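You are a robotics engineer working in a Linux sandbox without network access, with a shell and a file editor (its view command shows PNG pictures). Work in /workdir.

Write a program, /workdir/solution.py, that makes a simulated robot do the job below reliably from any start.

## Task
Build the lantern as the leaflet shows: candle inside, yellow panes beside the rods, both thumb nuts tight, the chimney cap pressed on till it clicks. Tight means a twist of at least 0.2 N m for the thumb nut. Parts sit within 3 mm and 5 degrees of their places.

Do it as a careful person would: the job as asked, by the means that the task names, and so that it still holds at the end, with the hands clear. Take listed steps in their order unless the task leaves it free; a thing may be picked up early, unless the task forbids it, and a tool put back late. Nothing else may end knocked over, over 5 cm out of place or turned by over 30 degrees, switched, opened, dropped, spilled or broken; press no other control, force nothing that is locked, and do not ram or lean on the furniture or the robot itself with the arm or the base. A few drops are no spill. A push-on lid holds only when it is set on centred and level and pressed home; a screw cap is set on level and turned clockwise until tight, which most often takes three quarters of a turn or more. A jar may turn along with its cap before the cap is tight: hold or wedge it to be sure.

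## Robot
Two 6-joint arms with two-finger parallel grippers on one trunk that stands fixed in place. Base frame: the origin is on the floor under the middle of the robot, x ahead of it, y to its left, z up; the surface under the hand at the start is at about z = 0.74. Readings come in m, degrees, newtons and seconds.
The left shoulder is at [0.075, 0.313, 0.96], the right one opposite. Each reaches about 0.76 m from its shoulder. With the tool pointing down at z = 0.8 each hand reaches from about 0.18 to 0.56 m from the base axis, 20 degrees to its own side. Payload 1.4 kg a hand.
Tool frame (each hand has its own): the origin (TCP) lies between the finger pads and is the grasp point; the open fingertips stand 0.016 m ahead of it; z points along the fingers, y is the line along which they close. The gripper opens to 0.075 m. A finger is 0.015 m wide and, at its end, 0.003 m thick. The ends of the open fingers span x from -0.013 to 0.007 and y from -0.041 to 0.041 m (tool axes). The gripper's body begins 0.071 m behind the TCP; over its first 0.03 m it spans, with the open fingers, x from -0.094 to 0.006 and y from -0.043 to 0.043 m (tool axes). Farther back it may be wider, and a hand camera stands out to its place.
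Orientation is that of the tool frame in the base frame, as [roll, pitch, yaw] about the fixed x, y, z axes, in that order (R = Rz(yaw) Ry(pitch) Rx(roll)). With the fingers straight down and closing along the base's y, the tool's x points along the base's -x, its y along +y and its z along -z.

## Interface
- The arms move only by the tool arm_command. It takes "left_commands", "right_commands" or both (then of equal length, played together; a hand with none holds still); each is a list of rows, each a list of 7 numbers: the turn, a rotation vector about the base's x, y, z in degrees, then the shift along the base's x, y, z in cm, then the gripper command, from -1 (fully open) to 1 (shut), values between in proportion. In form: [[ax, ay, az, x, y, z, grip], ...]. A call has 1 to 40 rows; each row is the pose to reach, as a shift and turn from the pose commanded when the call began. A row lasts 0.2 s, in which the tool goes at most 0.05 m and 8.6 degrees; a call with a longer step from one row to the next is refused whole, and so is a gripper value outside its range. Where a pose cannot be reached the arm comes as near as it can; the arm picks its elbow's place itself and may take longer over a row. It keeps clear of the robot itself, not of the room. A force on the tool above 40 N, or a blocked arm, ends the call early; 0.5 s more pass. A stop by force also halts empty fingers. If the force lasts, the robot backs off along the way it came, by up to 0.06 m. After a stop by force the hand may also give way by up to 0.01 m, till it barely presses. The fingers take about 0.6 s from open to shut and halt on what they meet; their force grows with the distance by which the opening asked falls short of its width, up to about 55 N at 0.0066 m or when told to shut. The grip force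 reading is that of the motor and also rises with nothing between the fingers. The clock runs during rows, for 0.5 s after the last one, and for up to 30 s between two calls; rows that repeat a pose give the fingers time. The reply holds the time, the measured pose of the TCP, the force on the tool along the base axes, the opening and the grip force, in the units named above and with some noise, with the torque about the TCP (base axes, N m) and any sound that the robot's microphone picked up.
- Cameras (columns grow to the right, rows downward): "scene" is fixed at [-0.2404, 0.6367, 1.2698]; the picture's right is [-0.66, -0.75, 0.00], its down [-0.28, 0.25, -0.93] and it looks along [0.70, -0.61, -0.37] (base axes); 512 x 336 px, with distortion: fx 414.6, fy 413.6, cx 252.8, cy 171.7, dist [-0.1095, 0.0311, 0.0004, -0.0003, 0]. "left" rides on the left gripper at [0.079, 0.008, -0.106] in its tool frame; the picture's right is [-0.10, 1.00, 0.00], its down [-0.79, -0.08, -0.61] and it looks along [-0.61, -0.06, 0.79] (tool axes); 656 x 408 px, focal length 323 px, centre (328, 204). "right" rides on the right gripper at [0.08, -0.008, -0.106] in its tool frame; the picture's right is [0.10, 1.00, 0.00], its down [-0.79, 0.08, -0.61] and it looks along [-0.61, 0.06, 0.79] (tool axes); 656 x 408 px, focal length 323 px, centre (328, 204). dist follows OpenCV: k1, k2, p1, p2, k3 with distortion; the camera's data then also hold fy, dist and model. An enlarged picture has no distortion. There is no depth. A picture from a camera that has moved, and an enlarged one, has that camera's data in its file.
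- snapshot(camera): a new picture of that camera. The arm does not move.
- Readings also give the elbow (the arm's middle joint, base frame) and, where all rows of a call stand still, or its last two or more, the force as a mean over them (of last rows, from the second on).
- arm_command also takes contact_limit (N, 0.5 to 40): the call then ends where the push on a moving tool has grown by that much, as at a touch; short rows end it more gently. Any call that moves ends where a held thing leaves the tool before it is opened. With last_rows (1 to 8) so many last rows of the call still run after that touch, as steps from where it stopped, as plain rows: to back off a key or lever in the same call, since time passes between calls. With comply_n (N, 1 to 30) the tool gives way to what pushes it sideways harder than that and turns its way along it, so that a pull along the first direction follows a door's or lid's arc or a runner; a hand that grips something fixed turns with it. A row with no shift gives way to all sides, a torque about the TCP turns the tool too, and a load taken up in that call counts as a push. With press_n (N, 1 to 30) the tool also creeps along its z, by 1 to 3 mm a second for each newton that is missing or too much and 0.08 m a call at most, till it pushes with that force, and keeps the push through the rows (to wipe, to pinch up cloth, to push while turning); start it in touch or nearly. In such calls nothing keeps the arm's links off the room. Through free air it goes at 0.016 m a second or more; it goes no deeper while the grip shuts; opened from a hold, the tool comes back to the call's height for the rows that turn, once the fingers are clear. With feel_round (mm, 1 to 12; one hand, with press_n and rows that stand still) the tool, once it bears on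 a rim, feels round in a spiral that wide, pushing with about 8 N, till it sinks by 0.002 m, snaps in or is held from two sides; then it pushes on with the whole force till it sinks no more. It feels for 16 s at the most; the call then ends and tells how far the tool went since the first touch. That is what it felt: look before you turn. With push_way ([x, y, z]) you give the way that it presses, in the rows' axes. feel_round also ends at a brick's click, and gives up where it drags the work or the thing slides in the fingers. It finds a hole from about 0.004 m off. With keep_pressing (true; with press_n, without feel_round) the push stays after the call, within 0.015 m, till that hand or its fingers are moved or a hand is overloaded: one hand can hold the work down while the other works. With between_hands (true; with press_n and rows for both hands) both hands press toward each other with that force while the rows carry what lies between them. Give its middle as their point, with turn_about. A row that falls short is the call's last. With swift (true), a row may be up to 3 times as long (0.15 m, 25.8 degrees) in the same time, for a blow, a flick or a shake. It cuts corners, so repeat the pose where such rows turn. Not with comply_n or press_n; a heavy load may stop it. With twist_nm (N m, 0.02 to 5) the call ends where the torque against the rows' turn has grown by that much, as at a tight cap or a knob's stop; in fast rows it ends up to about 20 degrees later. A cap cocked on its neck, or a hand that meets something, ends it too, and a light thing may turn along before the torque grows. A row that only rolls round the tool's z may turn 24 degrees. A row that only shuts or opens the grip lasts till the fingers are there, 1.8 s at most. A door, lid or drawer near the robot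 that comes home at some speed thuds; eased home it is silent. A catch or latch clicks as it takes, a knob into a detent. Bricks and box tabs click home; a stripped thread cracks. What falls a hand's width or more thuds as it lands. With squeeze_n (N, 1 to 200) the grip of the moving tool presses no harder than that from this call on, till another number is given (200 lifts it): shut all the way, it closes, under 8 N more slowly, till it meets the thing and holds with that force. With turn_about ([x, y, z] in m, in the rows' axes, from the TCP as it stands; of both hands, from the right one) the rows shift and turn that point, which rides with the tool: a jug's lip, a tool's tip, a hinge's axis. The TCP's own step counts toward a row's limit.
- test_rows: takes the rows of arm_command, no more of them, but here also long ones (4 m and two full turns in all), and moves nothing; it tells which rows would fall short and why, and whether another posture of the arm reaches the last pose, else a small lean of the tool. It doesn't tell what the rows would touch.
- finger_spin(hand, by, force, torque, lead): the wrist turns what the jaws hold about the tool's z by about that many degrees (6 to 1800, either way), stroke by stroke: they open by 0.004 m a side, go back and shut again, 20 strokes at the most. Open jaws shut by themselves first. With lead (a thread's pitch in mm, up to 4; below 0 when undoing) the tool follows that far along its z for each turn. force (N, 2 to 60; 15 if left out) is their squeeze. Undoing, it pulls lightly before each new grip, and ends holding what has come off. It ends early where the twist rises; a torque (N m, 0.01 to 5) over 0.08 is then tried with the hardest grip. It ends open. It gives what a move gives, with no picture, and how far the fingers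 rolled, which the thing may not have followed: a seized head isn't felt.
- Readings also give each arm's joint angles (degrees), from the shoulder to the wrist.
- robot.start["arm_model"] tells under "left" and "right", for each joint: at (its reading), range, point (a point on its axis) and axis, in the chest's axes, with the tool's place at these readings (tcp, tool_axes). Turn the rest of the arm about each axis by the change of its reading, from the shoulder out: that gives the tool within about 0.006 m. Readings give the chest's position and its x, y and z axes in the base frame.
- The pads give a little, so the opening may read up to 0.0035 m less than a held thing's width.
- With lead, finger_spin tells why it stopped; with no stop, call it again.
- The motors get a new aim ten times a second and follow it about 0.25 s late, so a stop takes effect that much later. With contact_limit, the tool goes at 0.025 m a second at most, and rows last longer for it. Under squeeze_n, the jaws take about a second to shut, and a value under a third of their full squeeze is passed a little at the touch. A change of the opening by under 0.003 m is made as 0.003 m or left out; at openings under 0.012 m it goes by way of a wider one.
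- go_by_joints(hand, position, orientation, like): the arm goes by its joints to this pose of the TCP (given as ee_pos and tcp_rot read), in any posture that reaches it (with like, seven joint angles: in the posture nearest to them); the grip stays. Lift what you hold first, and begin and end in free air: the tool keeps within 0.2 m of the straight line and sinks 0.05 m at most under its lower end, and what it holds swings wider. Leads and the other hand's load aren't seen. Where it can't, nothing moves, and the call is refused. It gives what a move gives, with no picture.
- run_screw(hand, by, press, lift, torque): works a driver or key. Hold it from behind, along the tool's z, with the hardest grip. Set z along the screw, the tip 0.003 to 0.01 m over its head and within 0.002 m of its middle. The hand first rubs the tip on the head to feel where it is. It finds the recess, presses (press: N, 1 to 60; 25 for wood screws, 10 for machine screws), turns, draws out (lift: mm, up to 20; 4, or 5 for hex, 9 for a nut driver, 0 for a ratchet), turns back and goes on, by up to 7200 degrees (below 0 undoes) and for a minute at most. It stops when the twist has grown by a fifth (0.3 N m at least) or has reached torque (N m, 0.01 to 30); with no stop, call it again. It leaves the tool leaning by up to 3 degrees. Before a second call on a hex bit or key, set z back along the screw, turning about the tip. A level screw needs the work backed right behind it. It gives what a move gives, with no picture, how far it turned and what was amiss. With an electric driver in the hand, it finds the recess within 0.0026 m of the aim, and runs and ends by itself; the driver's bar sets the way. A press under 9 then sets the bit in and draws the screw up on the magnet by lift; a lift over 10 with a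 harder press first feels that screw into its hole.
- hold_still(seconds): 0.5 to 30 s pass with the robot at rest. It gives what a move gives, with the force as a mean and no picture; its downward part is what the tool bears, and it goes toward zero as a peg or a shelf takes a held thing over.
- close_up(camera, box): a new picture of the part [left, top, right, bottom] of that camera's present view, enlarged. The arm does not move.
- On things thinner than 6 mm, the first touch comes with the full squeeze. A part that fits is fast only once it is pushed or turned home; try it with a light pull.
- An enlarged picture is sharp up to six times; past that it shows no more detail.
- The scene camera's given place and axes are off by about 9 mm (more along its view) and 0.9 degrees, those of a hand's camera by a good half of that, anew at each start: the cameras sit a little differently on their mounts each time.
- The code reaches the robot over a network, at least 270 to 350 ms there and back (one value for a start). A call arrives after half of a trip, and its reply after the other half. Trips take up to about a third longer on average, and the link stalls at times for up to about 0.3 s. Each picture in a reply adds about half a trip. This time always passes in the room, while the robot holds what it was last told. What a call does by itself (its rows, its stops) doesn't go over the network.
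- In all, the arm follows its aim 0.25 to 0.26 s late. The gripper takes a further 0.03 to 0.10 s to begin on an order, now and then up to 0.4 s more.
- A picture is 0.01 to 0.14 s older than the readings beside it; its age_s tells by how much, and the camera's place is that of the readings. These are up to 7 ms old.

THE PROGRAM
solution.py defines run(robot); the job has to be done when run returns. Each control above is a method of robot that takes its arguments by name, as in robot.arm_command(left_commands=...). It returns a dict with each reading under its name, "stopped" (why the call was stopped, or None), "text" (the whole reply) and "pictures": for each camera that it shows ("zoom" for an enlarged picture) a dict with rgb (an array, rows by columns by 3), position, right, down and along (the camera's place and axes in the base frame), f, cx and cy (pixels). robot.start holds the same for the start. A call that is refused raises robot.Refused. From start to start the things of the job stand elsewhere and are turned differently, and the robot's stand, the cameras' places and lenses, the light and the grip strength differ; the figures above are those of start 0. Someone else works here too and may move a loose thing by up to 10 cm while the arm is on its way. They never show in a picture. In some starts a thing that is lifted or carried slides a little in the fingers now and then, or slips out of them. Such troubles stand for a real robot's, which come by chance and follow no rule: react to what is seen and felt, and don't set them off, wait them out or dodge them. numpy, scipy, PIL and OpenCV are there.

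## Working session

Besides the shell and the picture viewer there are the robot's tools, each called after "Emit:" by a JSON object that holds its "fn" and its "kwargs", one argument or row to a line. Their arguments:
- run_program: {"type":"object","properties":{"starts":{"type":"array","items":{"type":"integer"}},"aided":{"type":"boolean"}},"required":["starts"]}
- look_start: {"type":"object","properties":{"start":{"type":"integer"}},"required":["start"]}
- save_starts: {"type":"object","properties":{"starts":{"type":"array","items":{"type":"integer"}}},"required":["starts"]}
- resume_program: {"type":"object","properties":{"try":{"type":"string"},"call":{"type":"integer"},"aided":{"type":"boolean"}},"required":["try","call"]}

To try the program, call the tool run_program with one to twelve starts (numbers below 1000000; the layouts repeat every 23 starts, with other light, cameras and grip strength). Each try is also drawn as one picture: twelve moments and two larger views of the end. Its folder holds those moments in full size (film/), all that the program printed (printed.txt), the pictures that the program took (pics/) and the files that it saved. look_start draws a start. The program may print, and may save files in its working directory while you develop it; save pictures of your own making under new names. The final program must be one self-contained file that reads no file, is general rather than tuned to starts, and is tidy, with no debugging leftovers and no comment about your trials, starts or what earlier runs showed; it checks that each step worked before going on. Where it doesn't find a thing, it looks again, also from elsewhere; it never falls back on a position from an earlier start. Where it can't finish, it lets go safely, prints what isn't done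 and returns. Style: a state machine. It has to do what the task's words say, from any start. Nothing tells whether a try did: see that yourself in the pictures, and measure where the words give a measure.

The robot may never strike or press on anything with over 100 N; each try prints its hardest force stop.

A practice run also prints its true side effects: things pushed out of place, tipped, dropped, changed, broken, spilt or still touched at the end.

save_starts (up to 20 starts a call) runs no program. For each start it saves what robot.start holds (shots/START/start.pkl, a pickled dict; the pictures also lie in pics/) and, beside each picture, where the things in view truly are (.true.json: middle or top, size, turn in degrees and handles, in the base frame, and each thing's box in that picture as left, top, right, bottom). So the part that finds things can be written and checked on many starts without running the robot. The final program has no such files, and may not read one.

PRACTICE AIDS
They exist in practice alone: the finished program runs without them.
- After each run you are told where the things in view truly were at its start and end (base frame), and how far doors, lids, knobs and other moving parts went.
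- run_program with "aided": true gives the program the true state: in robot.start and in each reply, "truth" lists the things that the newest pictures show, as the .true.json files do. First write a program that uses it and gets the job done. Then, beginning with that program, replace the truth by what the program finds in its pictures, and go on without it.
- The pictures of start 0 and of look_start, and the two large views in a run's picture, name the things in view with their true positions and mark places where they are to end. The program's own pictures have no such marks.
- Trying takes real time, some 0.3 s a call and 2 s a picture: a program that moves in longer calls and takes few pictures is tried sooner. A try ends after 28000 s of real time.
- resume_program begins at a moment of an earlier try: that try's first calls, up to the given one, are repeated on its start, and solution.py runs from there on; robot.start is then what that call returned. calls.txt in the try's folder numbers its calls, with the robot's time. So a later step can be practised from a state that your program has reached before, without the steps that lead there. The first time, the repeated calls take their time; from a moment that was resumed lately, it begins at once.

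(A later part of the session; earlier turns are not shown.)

```bash
cd /workdir; grep 'TROUBLE\|circled' runs/037_start*/trace.txt | cut -c1-220; wc -l src/*; tail -3 runs/037_start*/printed.txt
```

```text
runs/037_start161/trace.txt:459 t1156 circled [ 0.3269 -1.8996 11.0016]
runs/037_start161/trace.txt:460 t1159 circled [ 0.2485 -1.879  10.8724]
runs/037_start161/trace.txt:461 t1162 circled [ 1.5437 -1.6927  5.6538]
runs/037_start164/trace.txt:343 t875 circled [ 1.8909  1.2355 12.1779]
runs/037_start164/trace.txt:344 t878 circled [ 2.1749  0.8073 12.1596]
runs/037_start164/trace.txt:345 t881 circled [ 2.1096 -2.3639  6.3162]
runs/037_start164/trace.txt:513 t1254 circled [3.2481 0.3522 5.7357]
runs/037_start182/trace.txt:311 t769 TROUBLE insert stopped in row 5 (right hand): the held thing left the tool; the commanded pose is now the measured one
runs/037_start182/trace.txt:345 t874 TROUBLE insert left hand out of reach, approached as far as the arm can
runs/037_start182/trace.txt:346 t882 TROUBLE insert left hand out of reach, approached as far as the arm can
runs/037_start182/trace.txt:347 t891 TROUBLE insert left hand out of reach, approached as far as the arm can
runs/037_start182/trace.txt:348 t898 TROUBLE insert left hand out of reach, approached as far as the arm can
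runs/037_start182/trace.txt:349 t907 TROUBLE insert left hand out of reach, approached as far as the arm can
runs/037_start182/trace.txt:358 t946 circled [ 4.1312 -1.3982  8.3675]
    17 src/00_head.py
   127 src/10_geometry.py
    69 src/20_kinematics.py
   150 src/30_shapes.py
   109 src/35_parts.py
   302 src/40_vision.py
   139 src/50_calibration.py
   153 src/55_arm.py
   228 src/60_workplace.py
   297 src/65_finding.py
   197 src/70_handling.py
   310 src/75_fitting.py
   239 src/80_job.py
  2337 totaltail: option used in invalid context -- 3
```

```bash
cd /workdir; cat tmp/layouts.txt | cut -c1-260 | head -60; cat src/80_job*
```

```text
--- 0 [0.2365, 0.4901, 0.9651] [0.3169, -0.1086, 0.9654] [0.0001, 0.0, 0.9598] [-0.2404  0.6367  1.2698]
   chimney cap [0.479, -0.353, 0.757] [0.034, 0.034, 0.024] 7.0 22
   lantern base [0.486, 0.076, 0.813] [0.188, 0.134, 0.146] -106.0 0
   lantern roof [0.603, -0.239, 0.781] [0.188, 0.134, 0.062] -95.0 0
   pillar candle [0.371, -0.104, 0.77] [0.038, 0.038, 0.06] -67.0 0
   square parts board [0.568, -0.236, 0.745] [0.22, 0.22, 0.01] -95.0 0
   teal t-shirt [0.503, 0.589, 0.772] None None None
   thumb nut [0.39, -0.193, 0.747] [0.026, 0.026, 0.015] 150.0 0
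   thumb nut [0.491, -0.257, 0.757] [0.026, 0.026, 0.015] 85.0 0
   gro [0.453, 0.258] -90.0 gro [0.499, 0.258] -90.0 gro [0.545, 0.258] -90.0 gro [0.591, 0.258] -90.0 red [0.543, 0.364] -90.0 red [0.589, 0.364] -90.0 yel [0.454, 0.364] -90.0 yel [0.5, 0.364] -90.0
--- 1 [0.238, 0.4917, 0.9645] [0.3208, -0.0901, 0.9648] [-0.0001, -0.0001, 0.9599] [ 0.2016 -0.8988  1.1265]
   chimney cap [0.446, -0.32, 0.758] [0.034, 0.034, 0.024] 8.0 25
   lantern base [0.475, 0.079, 0.813] [0.188, 0.134, 0.146] -76.0 0
   lantern roof [0.632, -0.312, 0.781] [0.188, 0.134, 0.062] -157.0 0
   pillar candle [0.4, -0.108, 0.77] [0.038, 0.038, 0.06] -123.0 0
   square parts board [0.565, -0.227, 0.745] [0.22, 0.22, 0.01] -88.0 0
   teal t-shirt [0.503, 0.589, 0.772] None None None
   thumb nut [0.491, -0.256, 0.757] [0.026, 0.026, 0.015] 92.0 0
   thumb nut [0.503, -0.176, 0.757] [0.026, 0.026, 0.015] 30.0 0
   gro [0.441, 0.264] -98.0 gro [0.486, 0.258] -98.0 gro [0.532, 0.251] -98.0 gro [0.577, 0.245] -98.0 red [0.545, 0.356] -98.0 red [0.591, 0.35] -98.0 yel [0.457, 0.369] -98.0 yel [0.503, 0.363] -98.0
--- 2 [0.2599, 0.4632, 0.9908] [0.3051, -0.138, 1.0121] [-0.0001, 0.0, 0.9601] [ 0.1141 -0.8396  1.1901]
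   chimney cap [0.494, -0.414, 0.752] [0.034, 0.034, 0.024] 11.0 0
   lantern base [0.494, 0.018, 0.813] [0.188, 0.134, 0.146] -111.0 0
   lantern roof [0.646, -0.326, 0.781] [0.188, 0.134, 0.062] 176.0 0
   pillar candle [0.415, -0.225, 0.77] [0.038, 0.038, 0.06] 141.0 0
   square parts board [0.56, -0.26, 0.745] [0.22, 0.22, 0.01] -90.0 0
   teal t-shirt [0.503, 0.539, 0.772] None None None
   thumb nut [0.485, -0.287, 0.757] [0.026, 0.026, 0.015] 90.0 0
   thumb nut [0.501, -0.243, 0.757] [0.026, 0.026, 0.015] 38.0 0
   gro [0.466, 0.182] -81.0 gro [0.512, 0.189] -81.0 gro [0.557, 0.197] -81.0 gro [0.603, 0.204] -81.0 red [0.539, 0.301] -81.0 red [0.584, 0.308] -81.0 yel [0.451, 0.287] -81.0 yel [0.497, 0.294] -81.0
--- 3 [0.2479, 0.4861, 0.9999] [0.3091, -0.1192, 0.9655] [-0.0, -0.0001, 0.96] [0.2474 0.9036 1.2772]
   chimney cap [0.489, -0.341, 0.752] [0.034, 0.034, 0.024] -132.0 0
   lantern base [0.466, 0.041, 0.813] [0.188, 0.134, 0.146] -108.0 0
   lantern roof [0.644, -0.244, 0.781] [0.188, 0.134, 0.062] 98.0 0
   pillar candle [0.524, -0.171, 0.78] [0.038, 0.038, 0.06] 169.0 0
   square parts board [0.55, -0.202, 0.745] [0.22, 0.22, 0.01] -88.0 0
   teal t-shirt [0.503, 0.589, 0.772] None None None
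   thumb nut [0.419, -0.193, 0.747] [0.026, 0.026, 0.015] 139.0 0
   thumb nut [0.476, -0.232, 0.757] [0.026, 0.026, 0.015] 92.0 0
   gro [0.482, 0.251] -91.0 gro [0.528, 0.251] -91.0 gro [0.574, 0.25] -91.0 gro [0.62, 0.25] -91.0 red [0.573, 0.356] -91.0 red [0.619, 0.356] -91.0 yel [0.484, 0.357] -91.0 yel [0.53, 0.356] -91.0
--- 4 [0.2227, 0.5067, 0.9652] [0.292, -0.4158, 0.963] [0.0001, 0.0, 0.9599] [0.1284 0.1947 1.8139]
   chimney cap [0.471, -0.319, 0.752] [0.034, 0.034, 0.024] 44.0 0
   lantern base [0.464, 0.115, 0.813] [0.188, 0.134, 0.146] -102.0 0
   lantern roof [0.626, -0.247, 0.781] [0.188, 0.134, 0.062] -57.0 0
   pillar candle [0.401, -0.082, 0.77] [0.038, 0.038, 0.06] 16.0 0
   striped cloth [0.477, -0.465, 0.761] None None None
   teal t-shirt [0.503, 0.639, 0.772] None None None
   thumb nut [0.459, -0.099, 0.757] [0.026, 0.026, 0.015] -152.0 0
   thumb nut [0.485, -0.187, 0.757] [0.026, 0.026, 0.015] 90.0 0
   gro [0.461, 0.29] -93.0 gro [0.507, 0.288] -93.0 gro [0.553, 0.286] -93.0 gro [0.598, 0.283] -93.0 red [0.556, 0.392] -93.0 red [0.602, 0.389] -93.0 yel [0.467, 0.396] -93.0 yel [0.513, 0.394] -93.0
--- 5 [0.1972, 0.5238, 1.028] [0.3029, -0.3858, 0.9637] [-0.0, -0.0, 0.96] [-0.0307  0.8918  1.1003]
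   chimney cap [0.466, -0.255, 0.752] [0.034, 0.034, 0.024] 95.0 0
   lantern base [0.505, 0.171, 0.813] [0.188, 0.134, 0.146] -76.0 0
   lantern roof [0.595, -0.11, 0.781] [0.188, 0.134, 0.062] -90.0 0
   pillar candle [0.397, 0.013, 0.77] [0.038, 0.038, 0.06] 74.0 0
   striped cloth [0.477, -0.415, 0.761] None None None
   teal t-shirt [0.503, 0.689, 0.772] None None None
   thumb nut [0.383, -0.076, 0.747] [0.026, 0.026, 0.015] -153.0 0
   thumb nut [0.485, -0.137, 0.757] [0.026, 0.026, 0.015] 90.0 0
   gro [0.43, 0.381] -108.0 gro [0.473, 0.366] -108.0 gro [0.517, 0.352] -108.0 gro [0.561, 0.337] -108.0 red [0.549, 0.453] -108.0 red [0.593, 0.439] -108.0 yel [0.465, 0.481] -108.0 yel [0.508, 0.467] -108.0
# ---------------------------------------------------------------- the job

WORK_SPOT, RACK_NEAR = (0.285, -0.015, 87), 0.44
PATIENCE = 40  # steps in which no part gets fitted


class Job(Fitter):
    """The state machine: each state does one step and names the next."""

    def __init__(self, robot):
        super().__init__(robot)
        self.part = self.place = self.way = self.rack_home = None
        self.things.append(Thing(KINDS["base"], np.eye(4), self.calibration))
        self.surveyed, self.steps, self.most_fitted, self.strays = False, 0, 0, []

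    def work(self, state):
        while state != "done":
            if checkpoint(self, state): break  #DBG
            self.steps += 1
            try:
                state = getattr(self, state)() if self.steps < PATIENCE else self.give_up()
            except (Trouble, self.robot.Refused) as trouble:
                say("TROUBLE", state, trouble)  #DBG
                print(f"{state}: {trouble}")
                state, self.setbacks = "recover", self.setbacks + 1

    def survey(self):
        """Learn how the arms and cameras truly sit, by looking at the fingers and at the base."""
        for arm in self.arms:
            self.see_fingers(arm)
        self.park(self.left)
        self.find_base()
        for arm in (self.right, self.left):
            seen = [self.view_base(arm, *view) for view in ((0, 50), (-40, 45), (40, 55), (0, 72))]
            self.park(arm)
            if sum(seen) < 3:
                raise Trouble("the base is not seen well")
        self.surveyed, self.base.lost = True, False
        return "find"

    def find(self):
        """Look for all that has not been found yet, or has been lost."""
        if self.base.lost:
            return "review"
        if not self.named("rack"):
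            self.stock_rack()
        if self.rack.lost:
            self.rack.put(self.find_fixture(self.left, self.rack.kind, self.frame(self.rack)[1], self.rack))
            self.rack.lost = False
        self.strays += [thing for thing in self.things if thing.lost]
        self.things = [thing for thing in self.things if not thing.lost]
        for thing in self.strays[:]:
            if self.trace(thing):
                self.strays.remove(thing)
                self.things.append(thing)
        for name in ("roof", "board"):
            if not self.named(name):
                self.things.append(Thing(KINDS[name], self.find_fixture(self.right, KINDS[name], KINDS[name].shape)))
        missing = [name for name, fitting in FITTINGS.items() for _ in fitting.places[len(self.named(name)):]]
        if missing:
            self.find_small(missing)
        self.strays = []
        return "insert" if self.part and self.part.parent in self.arms else "choose"

    def review(self):
        """See anew where the base stands, and the roof, which a nut may drag within its play."""
        free = [arm for arm in self.arms if not arm.held]
        self.calibration.place_base(self.base.pose, 4 * MM, 2.5)
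        self.base.lost = not all([self.view_base(arm, 0, 40) for arm in free])
        if self.base.lost:
            self.find_base()
        elif len(free) == 2 and not self.open_places("roof"):
            roof, place = self.named("roof")[0], places_of("roof")[0]
            T = self.observe(self.right, roof, place, [spread(1 * MM, 0.5)])
            if T is not None and length(origin(T) - origin(self.base.pose @ place)) < 2.5 * MM:
                self.settled(roof, T, place)
        return "find"

    def trace(self, thing):
        """Whether a lost part is seen at its place on the base, or back in the rack."""
        thing.lost = False
        for place in self.open_places(thing.kind.name):
            if length(level(self.offset(thing, place))) < 25 * MM:
                T = self.seen_at(thing.kind, self.base.pose @ place)
                if T is not None:
                    self.settled(thing, T, place)
                    return True
        if thing.slot is not None and self.seen_at(thing.kind, self.rack.pose @ thing.slot) is not None:
            thing.parent, thing.local = self.rack, thing.slot
            return True
        return False

    def stock_rack(self):
        """Find the rack, and tell its panes apart by their colour."""
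        posts = [pose(vec(x, -66, 10) * MM) for x in RACK_ROW]
        panes = [flat_pose(x * MM, 40 * MM, 10 * MM, 90) for x in RACK_ROW]
        full = Shape().add(RACK, np.eye(4))
        for slot in posts:
            full.add(POST, slot)
        rack = Thing(KINDS["rack"], self.find_fixture(self.left, KINDS["rack"], full))
        picture = self.look(self.left)
        strip = [(x * MM, 0, z * MM) for x in range(-35, 36, 5) for z in (85, 90, 95)]
        panes.sort(key=lambda slot: picture.redness(apply(rack.pose @ slot, strip)))
        say("redness", [round(picture.redness(apply(rack.pose @ slot, strip)), 2) for slot in panes], [slot[0, 3] for slot in panes])  #DBG
        self.things.append(rack)
        for name, slot in zip(["post"] * 4 + ["yellow pane"] * 2 + ["red pane"] * 2, posts + panes):
            self.things.append(Thing(KINDS[name], slot, rack))
            self.things[-1].slot = slot

    def recover(self):
        """After trouble, let go of all but a part that is on its way to the lantern."""
        for arm in self.arms:
            thing = arm.held
            gripped = thing and arm.grips(thing.kind)
            if gripped and (thing is not self.part or self.way is None):
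                self.put_away(arm)
            elif gripped and not (thing.shape in FASTENERS and self.engaged(thing, self.place)):
                self.lift_clear(arm, self.place)
            elif arm.busy_with:
                if thing:
                    thing.put(thing.pose)
                    thing.lost = True
                self.let_go(arm.busy_with, arm)
        return "find" if self.surveyed else "survey"

    def way_to_work(self):
        """Poses that take the base back toward the robot, then sideways and round to the work spot."""
        (x, y, _), yaw = origin(self.base.pose), yaw_of(self.base.pose)
        askew = wrap(WORK_SPOT[2] - yaw, 180)
        change = vec(WORK_SPOT[0] - x, WORK_SPOT[1] - y, askew - np.clip(askew, -10, 10))
        count = int(np.abs(change * (1, 1, 2 * MM)).sum() / 0.035) + 2
        return [flat_pose(x + change[0] * (1 - (1 - s) ** 2), y + change[1] * s ** 2, TABLE, yaw + change[2] * s ** 2)
                for s in np.linspace(0, 1, count)]

    def draw_base(self):
        self.way = None
        self.shove(self.base, self.way_to_work(), self.arms)
        return "choose"

    def choose(self):
        """Name the next step of the leaflet."""
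        name = next((name for name in FITTINGS if self.open_places(name)), None)
        fitted = sum(thing.fitted for thing in self.things)
        if fitted > self.most_fitted:
            self.most_fitted, self.steps, self.setbacks = fitted, 0, 0
        leeway = 3 if fitted else 1
        if self.loose("roof") and not near(self.base.pose, self.way_to_work()[-1], 12 * MM * leeway, 6 * leeway):
            return "draw_base"
        if name in ("roof", None) and self.rack_home is not None:
            return "return_rack"
        if name is None:
            return "withdraw"
        fitting = FITTINGS[name]
        arms = [arm for arm in self.arms if arm.hand in fitting.hands]
        self.part, self.place = min(itertools.product(self.loose(name), self.open_places(name)), key=lambda pair: (
            not self.engaged(*pair), lean_of(pair[0].pose) > 10, pair[0].centre[0],
            -length(apply(self.base.pose, origin(pair[1])) - ROOTS[arms[-1].hand])))
        self.way = self.plan(self.part, [self.base.pose @ self.place], arms, fitting.tilts, fitting.entry + LIFT / 2)
        if self.part.parent is self.rack:
            too_far = self.rack.pose[0, 3] - RACK_NEAR
            if too_far > 15 * MM and len(self.loose("post")) < 2 or too_far > -15 * MM and self.way is None:
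                return "draw_rack"
        return "fetch" if self.way else "regrip"

    def draw_rack(self):
        x, y, _ = origin(self.rack.pose)
        if self.rack_home is None:
            self.rack_home = self.rack.pose
        yaw = np.clip(yaw_of(self.rack.pose), -20, 15)
        self.move_rack(flat_pose(min(RACK_NEAR, x - 20 * MM), max(y, 0.22), TABLE, yaw))
        return "choose"

    def return_rack(self):
        self.move_rack(self.rack_home)
        if near(self.rack.pose, self.rack_home, 15 * MM, 12):
            self.rack_home = None
        return "choose"

    def move_rack(self, T):
        self.way = None
        count = int(length(origin(T) - origin(self.rack.pose)) / 0.03) + 2
        self.shove(self.rack, [between(self.rack.pose, T, s) for s in np.linspace(0, 1, count)], [self.left])

    def regrip(self):
        self.set_aside(self.part)
        return "choose"

    def fetch(self):
        self.place = inverse(self.base.pose) @ self.way.end
        self.pick_up(self.part, self.way, 0 if self.engaged(self.part, self.place) else LIFT)
        return "insert"

    def insert(self):
        arm = self.part.parent
        self.stand_by(arm, self.place)
        self.seat(arm, self.place)
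        return {"nut": "tighten", "cap": "press"}.get(self.part.kind.name, "leave")

    def tighten(self):
        arm = self.part.parent
        self.park(self.other(arm))
        self.hand_over(arm)
        self.screw_down(arm, self.part, self.place)
        self.part.fast = True
        self.let_go(self.part.kind, arm)
        return "find"

    def press(self):
        arm = self.part.parent
        self.park(self.other(arm))
        self.hand_over(arm)
        self.press_home(arm, self.part)
        self.part.fast = True
        self.let_go(self.part.kind, arm)
        return "find"

    def leave(self):
        self.release(self.part.parent, self.place)
        return "choose"

    def withdraw(self):
        for arm in self.arms:
            self.park(arm)
        return "done"

    def give_up(self):
        """Put down what the hands hold, draw them back and tell what is not done."""
        self.way = None
        for step in (self.recover, self.withdraw):
            try:
                step()
            except (Trouble, self.robot.Refused) as trouble:
                print(f"give_up: {trouble}")
        print("Not done:", ", ".join(name for name in FITTINGS for _ in self.open_places(name)))
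        return "done"


def run(robot):
    Job(robot).work("survey")
```

```bash
cd /workdir; sed -n 295,375p runs/037_start182/trace.txt | cut -c1-240; cat runs/037_start182/printed.txt | tail -20
```

```text
346 t882 TROUBLE insert left hand out of reach, approached as far as the arm can
346 t882/1129/187 ===== recover 
346 t882/1129/187 ===== find 
346 t882/1129/187 ===== insert 
347 t891 TROUBLE insert left hand out of reach, approached as far as the arm can
347 t891/1144/195 ===== recover 
347 t891/1144/195 ===== find 
347 t891/1144/195 ===== insert 
348 t898 TROUBLE insert left hand out of reach, approached as far as the arm can
348 t898/1158/201 ===== recover 
348 t898/1158/201 ===== find 
348 t898/1158/201 ===== insert 
349 t907 TROUBLE insert left hand out of reach, approached as far as the arm can
349 t907/1173/209 ===== recover 
349 t907/1173/209 ===== find 
349 t907/1173/209 ===== insert 
353 t931 anchor share 0.94 n 507 [[284.8 -13.6 741.2] yaw 87.2 lean 0.2] [-0.61 -0.04  1.18 -0.05  0.16 -0.06] 
354 t931 anchor share 0.95 n 454 [[284.9 -11.5 740. ] yaw 87.5 lean 0.4] [ 1.37 -0.03  0.01 -0.28 -0.31  0.29] 
354 t931 observe nut share 0.96 n 58 [[287.8  63.7 900. ] yaw -153.3 lean 0.4] [-0.83  0.56 -0.07  0.   -0.07 -0.  ] vs truth [ 0.1 -0.3  0.5] tilt 0 
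355 t938 poised [-0.2105 -1.4753 -1.7855]
356 t940 poised [ 0.3835  0.1444 -0.1821]
358 t946 circled [ 4.1312 -1.3982  8.3675]
359 t947 lowered [1.9852 0.4806 6.1293] [-0.16, -0.2, -0.58, 0.44, -0.13, 0.26]
360 t947 anchor share 0.92 n 414 [[284.8 -12.7 740.4] yaw 87.4 lean 0.0] [ 0.29 -0.03  0.35 -0.01 -0.01  0.07] 
361 t947 anchor share 0.93 n 352 [[283.9 -12.3 739.6] yaw 87.5 lean 0.1] [ 0.61  0.81 -0.39 -0.07 -0.12  0.16] 
361 t947 observe nut share 0.97 n 57 [[288.8  66.6 879.9] yaw -152.5 lean 0.1] [ 0.37 -0.16 -0.19 -0.05 -0.14  0.  ] vs truth [-0.8 -0.5 -0.6] tilt 0 
361 t947/1231/224 ===== tighten 
367 t964 stroke 0.11 0.0249
372 t974 stroke 0.14 0.0244
377 t984 stroke 0.13 0.0235
382 t994 stroke 0.11 0.0238
387 t1004 stroke 0.07 0.0244
392 t1014 stroke 0.11 0.0246
397 t1025 stroke 0.11 0.0252
402 t1035 stroke 0.09 0.0249
407 t1045 stroke 0.12 0.0244
412 t1055 stroke 0.12 0.0235
417 t1066 stroke 0.12 0.0235
422 t1076 stroke 0.12 0.0241
427 t1087 stroke 0.13 0.0246
432 t1097 stroke 0.1 0.0249
437 t1107 stroke 0.07 0.0249
442 t1117 stroke 0.12 0.0246
447 t1127 stroke 0.11 0.0235
452 t1137 stroke 0.16 0.0235
457 t1147 stroke 0.11 0.0241
462 t1157 stroke 0.14 0.0244
467 t1167 stroke 0.11 0.0249
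472 t1177 stroke 0.11 0.0249
477 t1186 step 7 0.11 0.0246 [[288.2  67.4 895.1] yaw -178.0 lean 179.4] [0.26, -0.35, 0.6, -0.66, -0.48, 0.43] []
478 t1188 step 28 0.1 0.0244 [[289.8  67.1 895.1] yaw 160.8 lean 179.7] [-0.03, 0.17, -0.24, -0.09, -0.25, 0.48] []
479 t1189 step 49 0.06 0.0244 [[289.1  67.7 894.6] yaw 140.1 lean 179.7] [0.06, 0.51, -0.69, 0.27, -0.24, 0.71] []
480 t1191 step 70 0.1 0.0244 [[289.2  68.7 894.7] yaw 118.7 lean 179.8] [-0.01, 0.44, -0.5, -0.03, 0.13, 0.35] []
485 t1200 step 7 0.15 0.0232 [[288.9  66.4 892.9] yaw -177.9 lean 179.4] [0.09, 0.64, -0.55, 0.33, -0.42, 0.64] []
486 t1202 step 28 0.11 0.0232 [[287.8  68.  892.6] yaw 161.0 lean 179.5] [0.33, 0.5, -0.27, -0.05, -0.47, 0.31] []
487 t1203 step 49 0.13 0.0232 [[289.   67.9 891.9] yaw 140.1 lean 179.3] [0.21, 1.04, -1.02, 0.47, -0.52, 0.53] []
488 t1204 step 70 0.07 0.0232 [[289.4  69.2 892.3] yaw 118.6 lean 179.7] [0.12, 0.96, -0.86, 0.14, -0.15, 0.18] []
493 t1213 step 7 0.11 0.0235 [[290.   66.6 896.8] yaw -178.1 lean 179.5] [-0.07, -0.21, -0.01, -0.15, -0.27, 0.57] []
494 t1214 step 28 0.12 0.0232 [[290.   66.7 896.7] yaw 161.0 lean 179.8] [-0.1, 0.16, -0.59, 0.3, -0.18, 0.76] []
495 t1216 step 49 0.11 0.0232 [[289.9  67.5 896.7] yaw 139.6 lean 179.6] [-0.01, 0.02, -0.36, 0.04, -0.31, 0.28] []
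496 t1217 step 70 0.1 0.0232 [[289.6  68.2 896.7] yaw 119.0 lean 179.9] [-0.06, 0.41, -0.93, 0.46, 0.0, 0.69] []
501 t1226 step 7 -0.01 0.0241 [[288.8  66.9 895. ] yaw -178.2 lean 179.7] [0.07, -0.07, 0.17, -0.25, -0.3, 0.34] []
502 t1228 step 28 0.12 0.0238 [[288.9  67.  894.1] yaw 160.9 lean 179.7] [0.05, 0.39, -0.39, 0.15, -0.26, 0.51] []
503 t1229 step 49 0.16 0.0238 [[288.6  68.5 894.4] yaw 140.2 lean 179.6] [0.19, 0.19, -0.1, -0.4, -0.25, 0.69] []
504 t1230 step 70 0.44 0.0238 [[288.9  68.8 894.3] yaw 120.1 lean 179.4] [-0.03, 0.18, 0.04, -0.8, 0.14, 1.79] []
509 t1240 step 3 0.43 0.0244 [[289.2  66.1 896.4] yaw -163.4 lean 179.8] [0.1, 0.16, -0.52, 0.17, -0.04, 3.13] []
512 t1245/1651/227 ===== find 
512 t1245/1651/227 ===== review 
515 t1254 anchor share 0.82 n 897 [[284.1 -12.5 739.9] yaw 87.1 lean 0.5] [ 0.43  0.56 -0.12 -0.15 -0.51 -0.25] 
518 t1269 anchor share 0.89 n 977 [[286.4 -13.5 739.2] yaw 87.4 lean 0.5] [ 0.81 -2.57 -0.83 -0.23 -0.47  0.27] 
519 t1269 anchor share 0.96 n 178 [[287.1 -12.8 740.1] yaw 87.4 lean 0.1] [ 1.67 -2.59  0.06 -0.05  0.06  0.13] 
520 t1269 anchor share 0.94 n 405 [[285.3 -14.  740.1] yaw 87.3 lean 0.2] [-0.02 -0.59  0.09 -0.22 -0.05  0.02] 
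520 t1269 observe roof share 0.92 n 765 [[283.9 -15.  870.2] yaw 87.3 lean 0.3] [-1.6   0.27 -0.11  0.26  0.14  0.04] vs truth [0.4 0.1 0.5] tilt 0 
520 t1269/1677/237 ===== find 
524 t1279 seen_at nut share 0.93 n 253 [[288.7  66.5 873.2] yaw 87.3 lean 0.2] [ 0.51 -0.23 -0.82  0.21 -0.    0.01] 0.9069
524 t1279/1683/237 ===== choose 
524 t1279/1684/238 ===== regrip nut
526 t1290 refresh nut share 0.94 n 141 [[ 455.6 -275.6  745.5] yaw -179.4 lean 52.0] [ 1.18  0.23 -0.85  0.06 -0.08  0.01]
527 t1294 at grasp [ 0.17 -0.29  0.81 -0.02  0.07  0.13]
529 t1297 shut 0.0249 [ 1.28 -0.77 -0.09  0.12 -0.03  0.05]
535 t1312/1713/242 ===== choose 
insert: stopped in row 5 (right hand): the held thing left the tool; the commanded pose is now the measured one
insert: left hand out of reach, approached as far as the arm can
insert: left hand out of reach, approached as far as the arm can
insert: left hand out of reach, approached as far as the arm can
insert: left hand out of reach, approached as far as the arm can
insert: left hand out of reach, approached as far as the arm can
                                                                                                                                                                                                                                                                                                                                                                                                                                                                                                                                                                                                                                                                                                                                                                                                                                                                                                                                                                                                                                                                                                                                                                                                                                                                                                                                                                     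                                                                                                                                                                                                                                                                                                                                                                                                                                                                                                                                                                                                                                                                                                                                                                                                                                                                                                                                                                                                                                                                                                                                                                                                                               
```

```bash
cd /workdir; cat src/75_fitting.py
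```

```text
# ---------------------------------------------------------------- fitting parts

TIGHT = 0.32  # N m as read: the twist that is asked for, and the wrist's own friction
SPARE_SPOTS = [(0.3, -0.27), (0.3, -0.34), (0.24, -0.22), (0.3, -0.41), (0.3, 0.27), (0.3, 0.34)]

# Where the parts go on the base (x, y and z in millimetres, and yaw), how high above its place
# a part first meets the lantern, and the tilts of the tool with which it may be put there.
Fitting = namedtuple("Fitting", "places entry tilts hands")
FITTINGS = {
    "candle": Fitting([(0, 0, 24, 0)], 10 * MM, TILTS[:7], "left or right"),
    "post": Fitting([(50 * i, 50 * j, 6, 0) for i, j in QUARTERS], 18 * MM, TILTS[:11], "left"),
    "red pane": Fitting([(0, 50 * j, 24, 0) for j in SIDES], 106 * MM, range(-30, 31, 5), "left"),
    "yellow pane": Fitting([(50 * i, 0, 24, 90) for i in SIDES], 106 * MM, range(-30, 31, 5), "left"),
    "roof": Fitting([(0, 0, 130.3, 0)], 15.7 * MM, TILTS[:9], "right"),
    "nut": Fitting([(80.1 * i, 0, 134, 0) for i in SIDES], 12 * MM, (0,), "left or right"),
    "cap": Fitting([(0, 0, 184, 0)], 9.5 * MM, TILTS[:3], "left or right")}


def places_of(name):
    return [flat_pose(x * MM, y * MM, z * MM, yaw) for x, y, z, yaw in FITTINGS[name].places]


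class Fitter(Handler):
    """Puts parts into their places, while the other hand's camera watches."""

    def spare_places(self, thing):
        """Free places on the table for a part: upright ones, those from which a squat part
        falls upright, then those in which it lies with its top away from the lantern."""
        others, stances = self.obstacles(thing), [(0, 0), (0, 90)]
        if thing.shape in FASTENERS:
            stances[1:1] = [(way, 28) for way in (0, 180, 90, -90)]
        if thing.shape is POST and cdist([thing.pose[:2, 3]], SPARE_SPOTS).min() > 20 * MM:
            stances.reverse()
        for (way, lean), (x, y) in itertools.product(stances, SPARE_SPOTS):
            R = turn(Z * (way + math.copysign(90, y))) @ turn(Y * lean)
            low = (thing.shape.corners @ R.T)[:, 2].min()
            T = pose((x, y, TABLE - low), R)
            if min(gap_between(thing.shape, T, o.shape, o.pose, 0.04) for o in others) > 0.039:
                yield T

    def set_aside(self, thing):
        """Set a part down where it is out of the way and easy to take."""
        plan = thing.shape is not PANE and self.plan(thing, self.spare_places(thing), self.arms)
        if not plan:
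            raise Trouble(f"no way to take the {thing.kind.name}")
        self.pick_up(thing, plan)
        self.put_down(plan.arm, plan.end)

    def put_away(self, arm):
        """Set the held part down on a spare place, in whatever grip it is."""
        thing = arm.held
        if thing.shape is PANE:
            return self.put_back(arm)
        for T, spin in itertools.product(self.spare_places(thing), range(0, 360, 30)):
            T = turned(T, turn(Z * spin), apply(T, thing.shape.middle))
            if self.strain(arm, thing.kind, T @ inverse(thing.local), arm.opening, self.obstacles(thing)) < 9:
                return self.put_down(arm, T)
        raise Trouble(f"no room to put the {thing.kind.name} down")

    def put_back(self, arm):
        """Stand the held part in its slot in the rack again."""
        thing = arm.held
        tool = max((self.rack.pose @ thing.slot @ flat_pose(0, 0, 0, yaw) @ inverse(thing.local)
                    for yaw in (0, 180)), key=arm.room)
        self.travel(arm, rise(tool, LIFT), exact=True)
        arm.move(tool, 4 * MM)
        thing.parent, thing.local = self.rack, thing.slot
        self.let_go(thing.kind, arm)

    def put_down(self, arm, T):
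        thing = arm.held
        tool = T @ inverse(thing.local)
        self.travel(arm, rise(tool, 18 * MM), exact=True)
        arm.move(rise(tool, -4 * MM), 4 * MM)
        T = shifted(T, level(origin(thing.pose) - origin(T)))
        thing.put(T if lean_of(T) > 45 else flat_pose(*T[:2, 3], TABLE, yaw_of(T)))
        self.let_go(thing.kind, arm)

    def shove(self, thing, way, arms):
        """Slide a thing along a way, or along its first half; or else clear that way first."""
        in_the_way = self.sweeps(thing, way)
        if in_the_way:
            if in_the_way[0].kind.name not in FITTINGS:
                raise Trouble(f"the {in_the_way[0].kind.name} is in the way")
            return self.set_aside(in_the_way[0])
        for part in (way, way[:len(way) // 2 + 1]):
            plans = self.plan_slide(thing, part, arms)
            if plans:
                return self.slide(thing, part, plans)
        raise Trouble(f"no way to take hold of the {thing.kind.name}")

    def holding(self, arm, place, height):
        """The tool's pose that has the held part so high over its place."""
        return rise(self.base.pose @ place, height) @ inverse(arm.held.local)

    def offset(self, thing, place):
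        """Where a part is from its place."""
        return origin(thing.pose) - origin(self.base.pose @ place)

    def engaged(self, thing, place):
        """Whether a part has gone into its place, if not yet all the way."""
        offset, entry = self.offset(thing, place), FITTINGS[thing.kind.name].entry
        return length(level(offset)) < 4 * MM and offset[2] < entry - 3.5 * MM and lean_of(thing.pose) < 4

    def watching(self, arm, place, T):
        """A pose from which the other hand sees the held part from the side, the tool being at T."""
        thing, watcher = arm.held, self.other(arm)
        points = apply(T @ thing.local, thing.shape.skin)
        points = points[points[:, 2] < points[:, 2].min() + 30 * MM]
        if thing.shape is ROOF:
            points = np.vstack([points, points - Z * 0.1])
        handy = heading(self.base.centre - ROOTS[watcher.hand])
        azimuth = handy + np.clip(wrap(heading(T[:3, 1]) - handy, 180), -30, 30)
        return self.vantage(watcher, [thing], points, 0.27, 36, azimuth, beside=[T, self.holding(arm, place, 0)])

    def stand_by(self, arm, place):
        """Bring the held part over its place, and the other hand to where it sees it."""
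        watcher, thing = self.other(arm), arm.held
        if self.engaged(thing, place):
            return self.travel(watcher, self.watching(arm, place, arm.pose), ask_way=False)
        T = self.holding(arm, place, FITTINGS[thing.kind.name].entry + 14 * MM)
        view = self.watching(arm, place, T)
        self.travel(watcher, view)
        self.travel(arm, T)
        self.travel(watcher, view, ask_way=False)

    def observe(self, arm, thing, place, doubts):
        """Where both cameras show a part that is at or over its place; None if they don't."""
        viewers, pictures, shape = (self.other(arm), arm), [], thing.shape
        points = np.vstack([apply(thing.pose, shape.corners), apply(self.base.pose, BASE.corners)])
        for viewer in viewers:
            pictures.append(self.look(viewer, points, 2.5))
            self.anchor(viewer, pictures[-1], thing)
        if min(picture.slack for picture in pictures) > 1 * MM:
            self.base.lost = True
            raise Trouble("the base is not where it was")
        for viewer, picture in zip(viewers, pictures):
            picture.blockers = self.blockers(viewer, [thing])
        T, height, fits = thing.pose, self.offset(thing, place)[2], []
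        if shape is PANE and self.engaged(thing, place) and height < 15 * MM:
            T, doubts = rise(self.base.pose @ place, height), IN_GROOVES
        for doubt in doubts:
            starts = [locate(picture, shape, T, doubt, 0.8).pose for picture in pictures]
            fits.append(fit_edges(pictures, shape, T, doubt, starts, (6, 4, 3)))
            if fits[-1].share > 0.8:
                break
        fit = max(fits, key=lambda fit: fit.share)
        if shape is POST:
            fit = fit_edges(pictures, shape, lengthwise(pictures, shape, fit.pose), doubts[0], reaches=(3, 3))
        note(f"observe {thing.kind.name}", pictures, shape, fit, step_between(T, fit.pose), against_truth(self, thing, fit.pose), Quiet((T, doubts)))  #DBG
        if fit.share < 0.62:
            return None
        return wick_up(pictures, fit.pose) if shape is CANDLE and not arm.held else fit.pose

    def measure(self, arm, place):
        """Find how the held part truly lies in the fingers, between which it may have slid."""
        thing = arm.held
        rates = frame_rates(arm.pose, thing.pose)
        sliding = rates @ spread(vec(2, 0, 2) * MM, vec(0, 2, 0)) @ rates.T
        T = self.observe(arm, thing, place, [spread(1.5 * MM, 1) + sliding * much for much in (1, 16)])
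        if T is None:
            raise Trouble(f"the {thing.kind.name} is not seen in the fingers")
        thing.put(T, arm)

    def lift_clear(self, arm, place):
        """If the held part touches its place, raise it off."""
        offset = self.offset(arm.held, place)
        short = FITTINGS[arm.held.kind.name].entry + 7.5 * MM - offset[2]
        if short > 5 * MM and length(level(offset)) < 20 * MM:
            arm.move(rise(arm.pose, short), 5 * MM)

    def poise(self, arm, place):
        """Bring the held part to rest exactly over its place; tells if nothing hindered that."""
        height = FITTINGS[arm.held.kind.name].entry + 4.5 * MM
        self.lift_clear(arm, place)
        for _ in range(3):
            arm.settle(arm.line(self.holding(arm, place, height), 6 * MM), Arm.GENTLY)
            miss = length(level(self.offset(arm.held, place)))
            say("poised", self.offset(arm.held, place) * 1e3 - Z * height * 1e3)  #DBG
            if miss < 0.7 * MM:
                break
        return miss < 3 * MM

    def feel_in(self, arm, place):
        """If the held part rests on the rim of its place, slide it round lightly till it sinks in."""
        thing, entry = arm.held, FITTINGS[arm.held.kind.name].entry
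        T, pressed = self.holding(arm, place, entry - 6 * MM), arm.aimed
        for radius in (5 * MM, 6.5 * MM, 8 * MM):
            if self.offset(thing, place)[2] < entry - 2.5 * MM:
                break
            arm.play([arm.joints(shifted(T, toward(way) * radius)) for way in range(0, 360, 30)])
            say("circled", self.offset(thing, place) * 1e3)  #DBG
        if not near(arm.aimed, pressed, 1 * MM, 1):
            arm.move(pressed, 3 * MM)

    def seat(self, arm, place):
        """Lower the held part into its place till it is seen there, or felt to stop right there."""
        thing, entry = arm.held, FITTINGS[arm.held.kind.name].entry
        before, beyond = math.inf, 5 * MM
        for attempt in range(8):
            self.measure(arm, place)
            height = self.offset(thing, place)[2]
            if not self.engaged(thing, place):
                if self.poise(arm, place):
                    arm.move(self.holding(arm, place, entry - 10 * MM), 2.5 * MM)
                    if thing.shape is NUT or attempt > 2:
                        self.feel_in(arm, place)
            elif thing.shape in FASTENERS or height < 1.5 * MM or before - 0.6 * MM < height < 3 * MM:
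                return
            else:
                arm.move(self.holding(arm, place, -beyond), 6 * MM)
                before, beyond = height, beyond + 4 * MM
                say("pushed", self.offset(thing, place) * 1e3, (arm.q - arm.goal).round(2).tolist())  #DBG
                if abs(self.offset(thing, place)[2]) < 1.2 * MM:
                    return
            say("lowered", self.offset(thing, place) * 1e3, (arm.q - arm.goal).round(2).tolist())  #DBG
        raise Trouble(f"the {thing.kind.name} does not go home")

    def hand_over(self, arm):
        """Count the held part as sitting on the lantern, to be looked at anew once it is fast."""
        thing, arm.held = arm.held, None
        thing.put(thing.pose, self.base)
        thing.fast, thing.lost, self.base.lost = False, True, True

    def stroke(self, arm, place):
        """Joint angles, a degree apart, by which the hand can turn a nut clockwise."""
        nut, G = rise(self.base.pose @ place, 1.5 * MM), grips(KINDS["nut"], (0,))[0][1][0]
        joints = [arm.joints(nut @ flat_pose(0, 0, 0, -yaw) @ G) for yaw in range(720)]
        runs = itertools.groupby(joints, key=lambda q: joint_room(q) > 4)
        run = max((list(run) for possible, run in runs if possible), key=len, default=[])
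        if len(run) < 45:
            raise Trouble(f"the {arm.hand} arm has no room to turn the nut")
        return run[max(0, len(run) - 169) // 2:][:169]

    def regrasp(self, arm, stroke, squeeze):
        """Open the fingers, go back to the start of a stroke and shut them on the nut again."""
        here = np.argmin([abs(q[5] - arm.q[5]) for q in stroke])
        arm.goal = arm.q
        arm.set_fingers(wide_for(KINDS["nut"]))
        arm.settle(stroke[:here + 1:21][::-1], Arm.GENTLY, swift=True)
        arm.shut(squeeze)
        if not arm.grips(KINDS["nut"]):
            raise Trouble("the fingers missed the nut")

    def screw_down(self, arm, nut, place):
        """Run the nut down in quick strokes and make its last turn in short steps, till the
        wrist has felt it tight in two fresh grips."""
        stroke, felt_tight = self.stroke(arm, place), 0
        free_turns = min(self.offset(nut, place)[2], THREAD) / PITCH - 0.6
        for _ in range(int(free_turns * 360 / len(stroke))):
            self.regrasp(arm, stroke, nut.kind.squeeze)
            arm.twist(stroke[::14], swift=True)
            say("stroke", arm.moment[2], arm.opening)  #DBG
        for _ in range(1400 // len(stroke)):
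            self.regrasp(arm, stroke, 200)
            step = 3 if felt_tight else 7
            for k in range(step, len(stroke), 3 * step):
                torque = arm.twist(stroke[k:k + 3 * step:step])
                if "nutlog" in CONFIG: self.look(arm)  #DBG
                say("step", k, torque, arm.opening, arm.pose, (arm.q - arm.goal).round(2).tolist(), [(t["centre"], t["yaw"]) for t in truth("nut") + truth("lantern base") if "nutlog" in CONFIG and length(np.subtract(t["centre"], origin(arm.pose))) < 0.13])  #DBG
                if torque > TIGHT:
                    break
            felt_tight = felt_tight + 1 if torque > TIGHT else 0
            if felt_tight == 2:
                return
        raise Trouble("the nut does not get tight")

    def press_home(self, arm, cap):
        """Set the fingertips on the cap's shoulder and press harder and harder till it snaps on."""
        headings = heading(-arm.pose[:3, 0]) + np.arange(-90, 91, 10)
        T = max((pose(origin(cap.pose) + Z * 38 * MM, tool_axes(yaw)) for yaw in headings), key=arm.room)
        self.let_go(cap.kind, arm)
        arm.busy_with, arm.grip = cap.kind, arm.grip_for(26 * MM)
        arm.settle(arm.line(T, 8 * MM), Arm.GENTLY, squeeze_n=200)
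        for force in range(3, 42, 3):
            sunk = T[2, 3] - arm.pose[2, 3]
            if sunk > 20 * MM:
                break
            heard = arm.play([arm.joints(rise(T, -sunk))] * 3, -Z * force)["text"].partition("heard:")[2]
            say("press", force, (origin(arm.pose) - origin(T)) * 1e3, heard, DEV["robot"].last[arm.hand + "_force"], arm.opening * 1e3)  #DBG
            if "snap" in heard or "click" in heard:
                return
        raise Trouble("the cap does not click")

    def settled(self, thing, T, place):
        """Take a part that is seen at T as fitted, if that is its place; tells if it is."""
        thing.put(T)
        thing.fitted = thing.fast and self.engaged(thing, place) and length(self.offset(thing, place)) < 3.2 * MM
        if thing.fitted:
            x, y, _ = apply(inverse(self.base.pose), origin(T))
            exact = flat_pose(x, y, place[2, 3], yaw_of(T) - yaw_of(self.base.pose))
            thing.parent, thing.local = self.base, exact if thing.shape is ROOF else place
        return thing.fitted

    def release(self, arm, place):
        """Let go of a part that is home, and see that it stays there."""
        thing, home = arm.held, self.base.pose @ place
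        thing.put(home)
        self.let_go(thing.kind, arm)
        T = self.observe(arm, thing, place, [spread(1.5 * MM, 1), spread(8 * MM, 5)])
        thing.lost = T is None
        if T is None or not self.settled(thing, T, place):
            raise Trouble(f"the {thing.kind.name} did not stay in its place")

    def open_places(self, name):
        taken = [origin(thing.local) for thing in self.named(name) if thing.fitted]
        return [T for T in places_of(name) if all(length(origin(T) - spot) > 20 * MM for spot in taken)]

    def loose(self, name):
        return [thing for thing in self.named(name) if not thing.fitted]
```

```bash
cd /workdir; sed -n 270,296p runs/037_start182/trace.txt | cut -c1-240; grep -n "^34[3-9]\|^35[0-4]" runs/037_start182/replies.txt | cut -c1-700 | head -30
```

```text
324 t806 anchor share 0.93 n 448 [[285.3 -10.9 739.6] yaw 87.3 lean 0.2] [ 2.08 -0.3  -0.42 -0.16 -0.06  0.1 ] 
325 t806 anchor share 0.00 n 0 [[284.9 -12.9 740. ] yaw 87.2 lean 0.0] [0. 0. 0. 0. 0. 0.] 
325 t806 observe roof share 0.95 n 928 [[281.9 -16.7 891.7] yaw 87.0 lean 2.4] [-1.1  -0.81 -0.59  0.14  0.25 -0.12] vs truth [ 1.   0.3 -0. ] tilt 2 
326 t814 poised [-2.3797 -0.5107 -4.0273]
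327 t817 poised [-2.6855 -4.1507 -2.9782]
328 t820 poised [ 0.1671 -1.0353  1.3602]
329 t822 lowered [ 0.4953 -0.1121  3.937 ] [-0.07, 0.25, 0.1, -0.22, 0.03, 0.09]
330 t822 anchor share 0.93 n 406 [[285.3 -12.5 739.6] yaw 87.2 lean 0.3] [ 0.42 -0.4  -0.43 -0.25  0.06  0.04] 
331 t822 anchor share 0.00 n 0 [[284.8 -12.9 740. ] yaw 87.2 lean 0.0] [0. 0. 0. 0. 0. 0.] 
331 t822 observe roof share 0.95 n 936 [[284.5 -12.5 874.5] yaw 87.3 lean 0.1] [ 0.52 -0.11  0.27  0.   -0.34  0.04] vs truth [ 0.7 -0.6 -0.2] tilt 0 
332 t828 pushed [ 0.0919  1.1072 -0.6907] [-0.0, -0.27, -0.62, 0.69, 0.19, 0.02]
332 t828/1062/164 ===== leave 
336 t834 anchor share 0.94 n 387 [[285.1 -12.8 739.6] yaw 87.2 lean 0.2] [ 0.16 -0.26 -0.35 -0.2   0.11  0.02] 
337 t834 anchor share 0.00 n 0 [[284.8 -13.  740. ] yaw 87.2 lean 0.0] [0. 0. 0. 0. 0. 0.] 
337 t834 observe roof share 0.94 n 1114 [[284.4 -12.4 870. ] yaw 87.2 lean 0.3] [ 0.54  0.47 -0.35  0.27 -0.11  0.02] vs truth [-0.3 -0.5  0.3] tilt 0 
337 t834/1073/169 ===== choose 
337 t834/1074/170 ===== fetch nut
340 t850 refresh nut share 0.95 n 140 [[ 495.9 -334.9  748.6] yaw -0.0 lean 0.3] [ 1.67 -0.74  0.06 -0.02  0.03  0.  ]
341 t855 at grasp [-0.92  0.53  0.17 -0.23 -0.15  0.03]
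343 t858 shut 0.0249 [-0.08 -0.47  0.22 -0.03  0.14  0.01]
344 t860/1092/170 ===== insert 
345 t874 TROUBLE insert left hand out of reach, approached as far as the arm can
345 t874/1113/179 ===== recover 
345 t874/1113/179 ===== find 
345 t874/1113/179 ===== insert 
346 t882 TROUBLE insert left hand out of reach, approached as far as the arm can
346 t882/1129/187 ===== recover 
```

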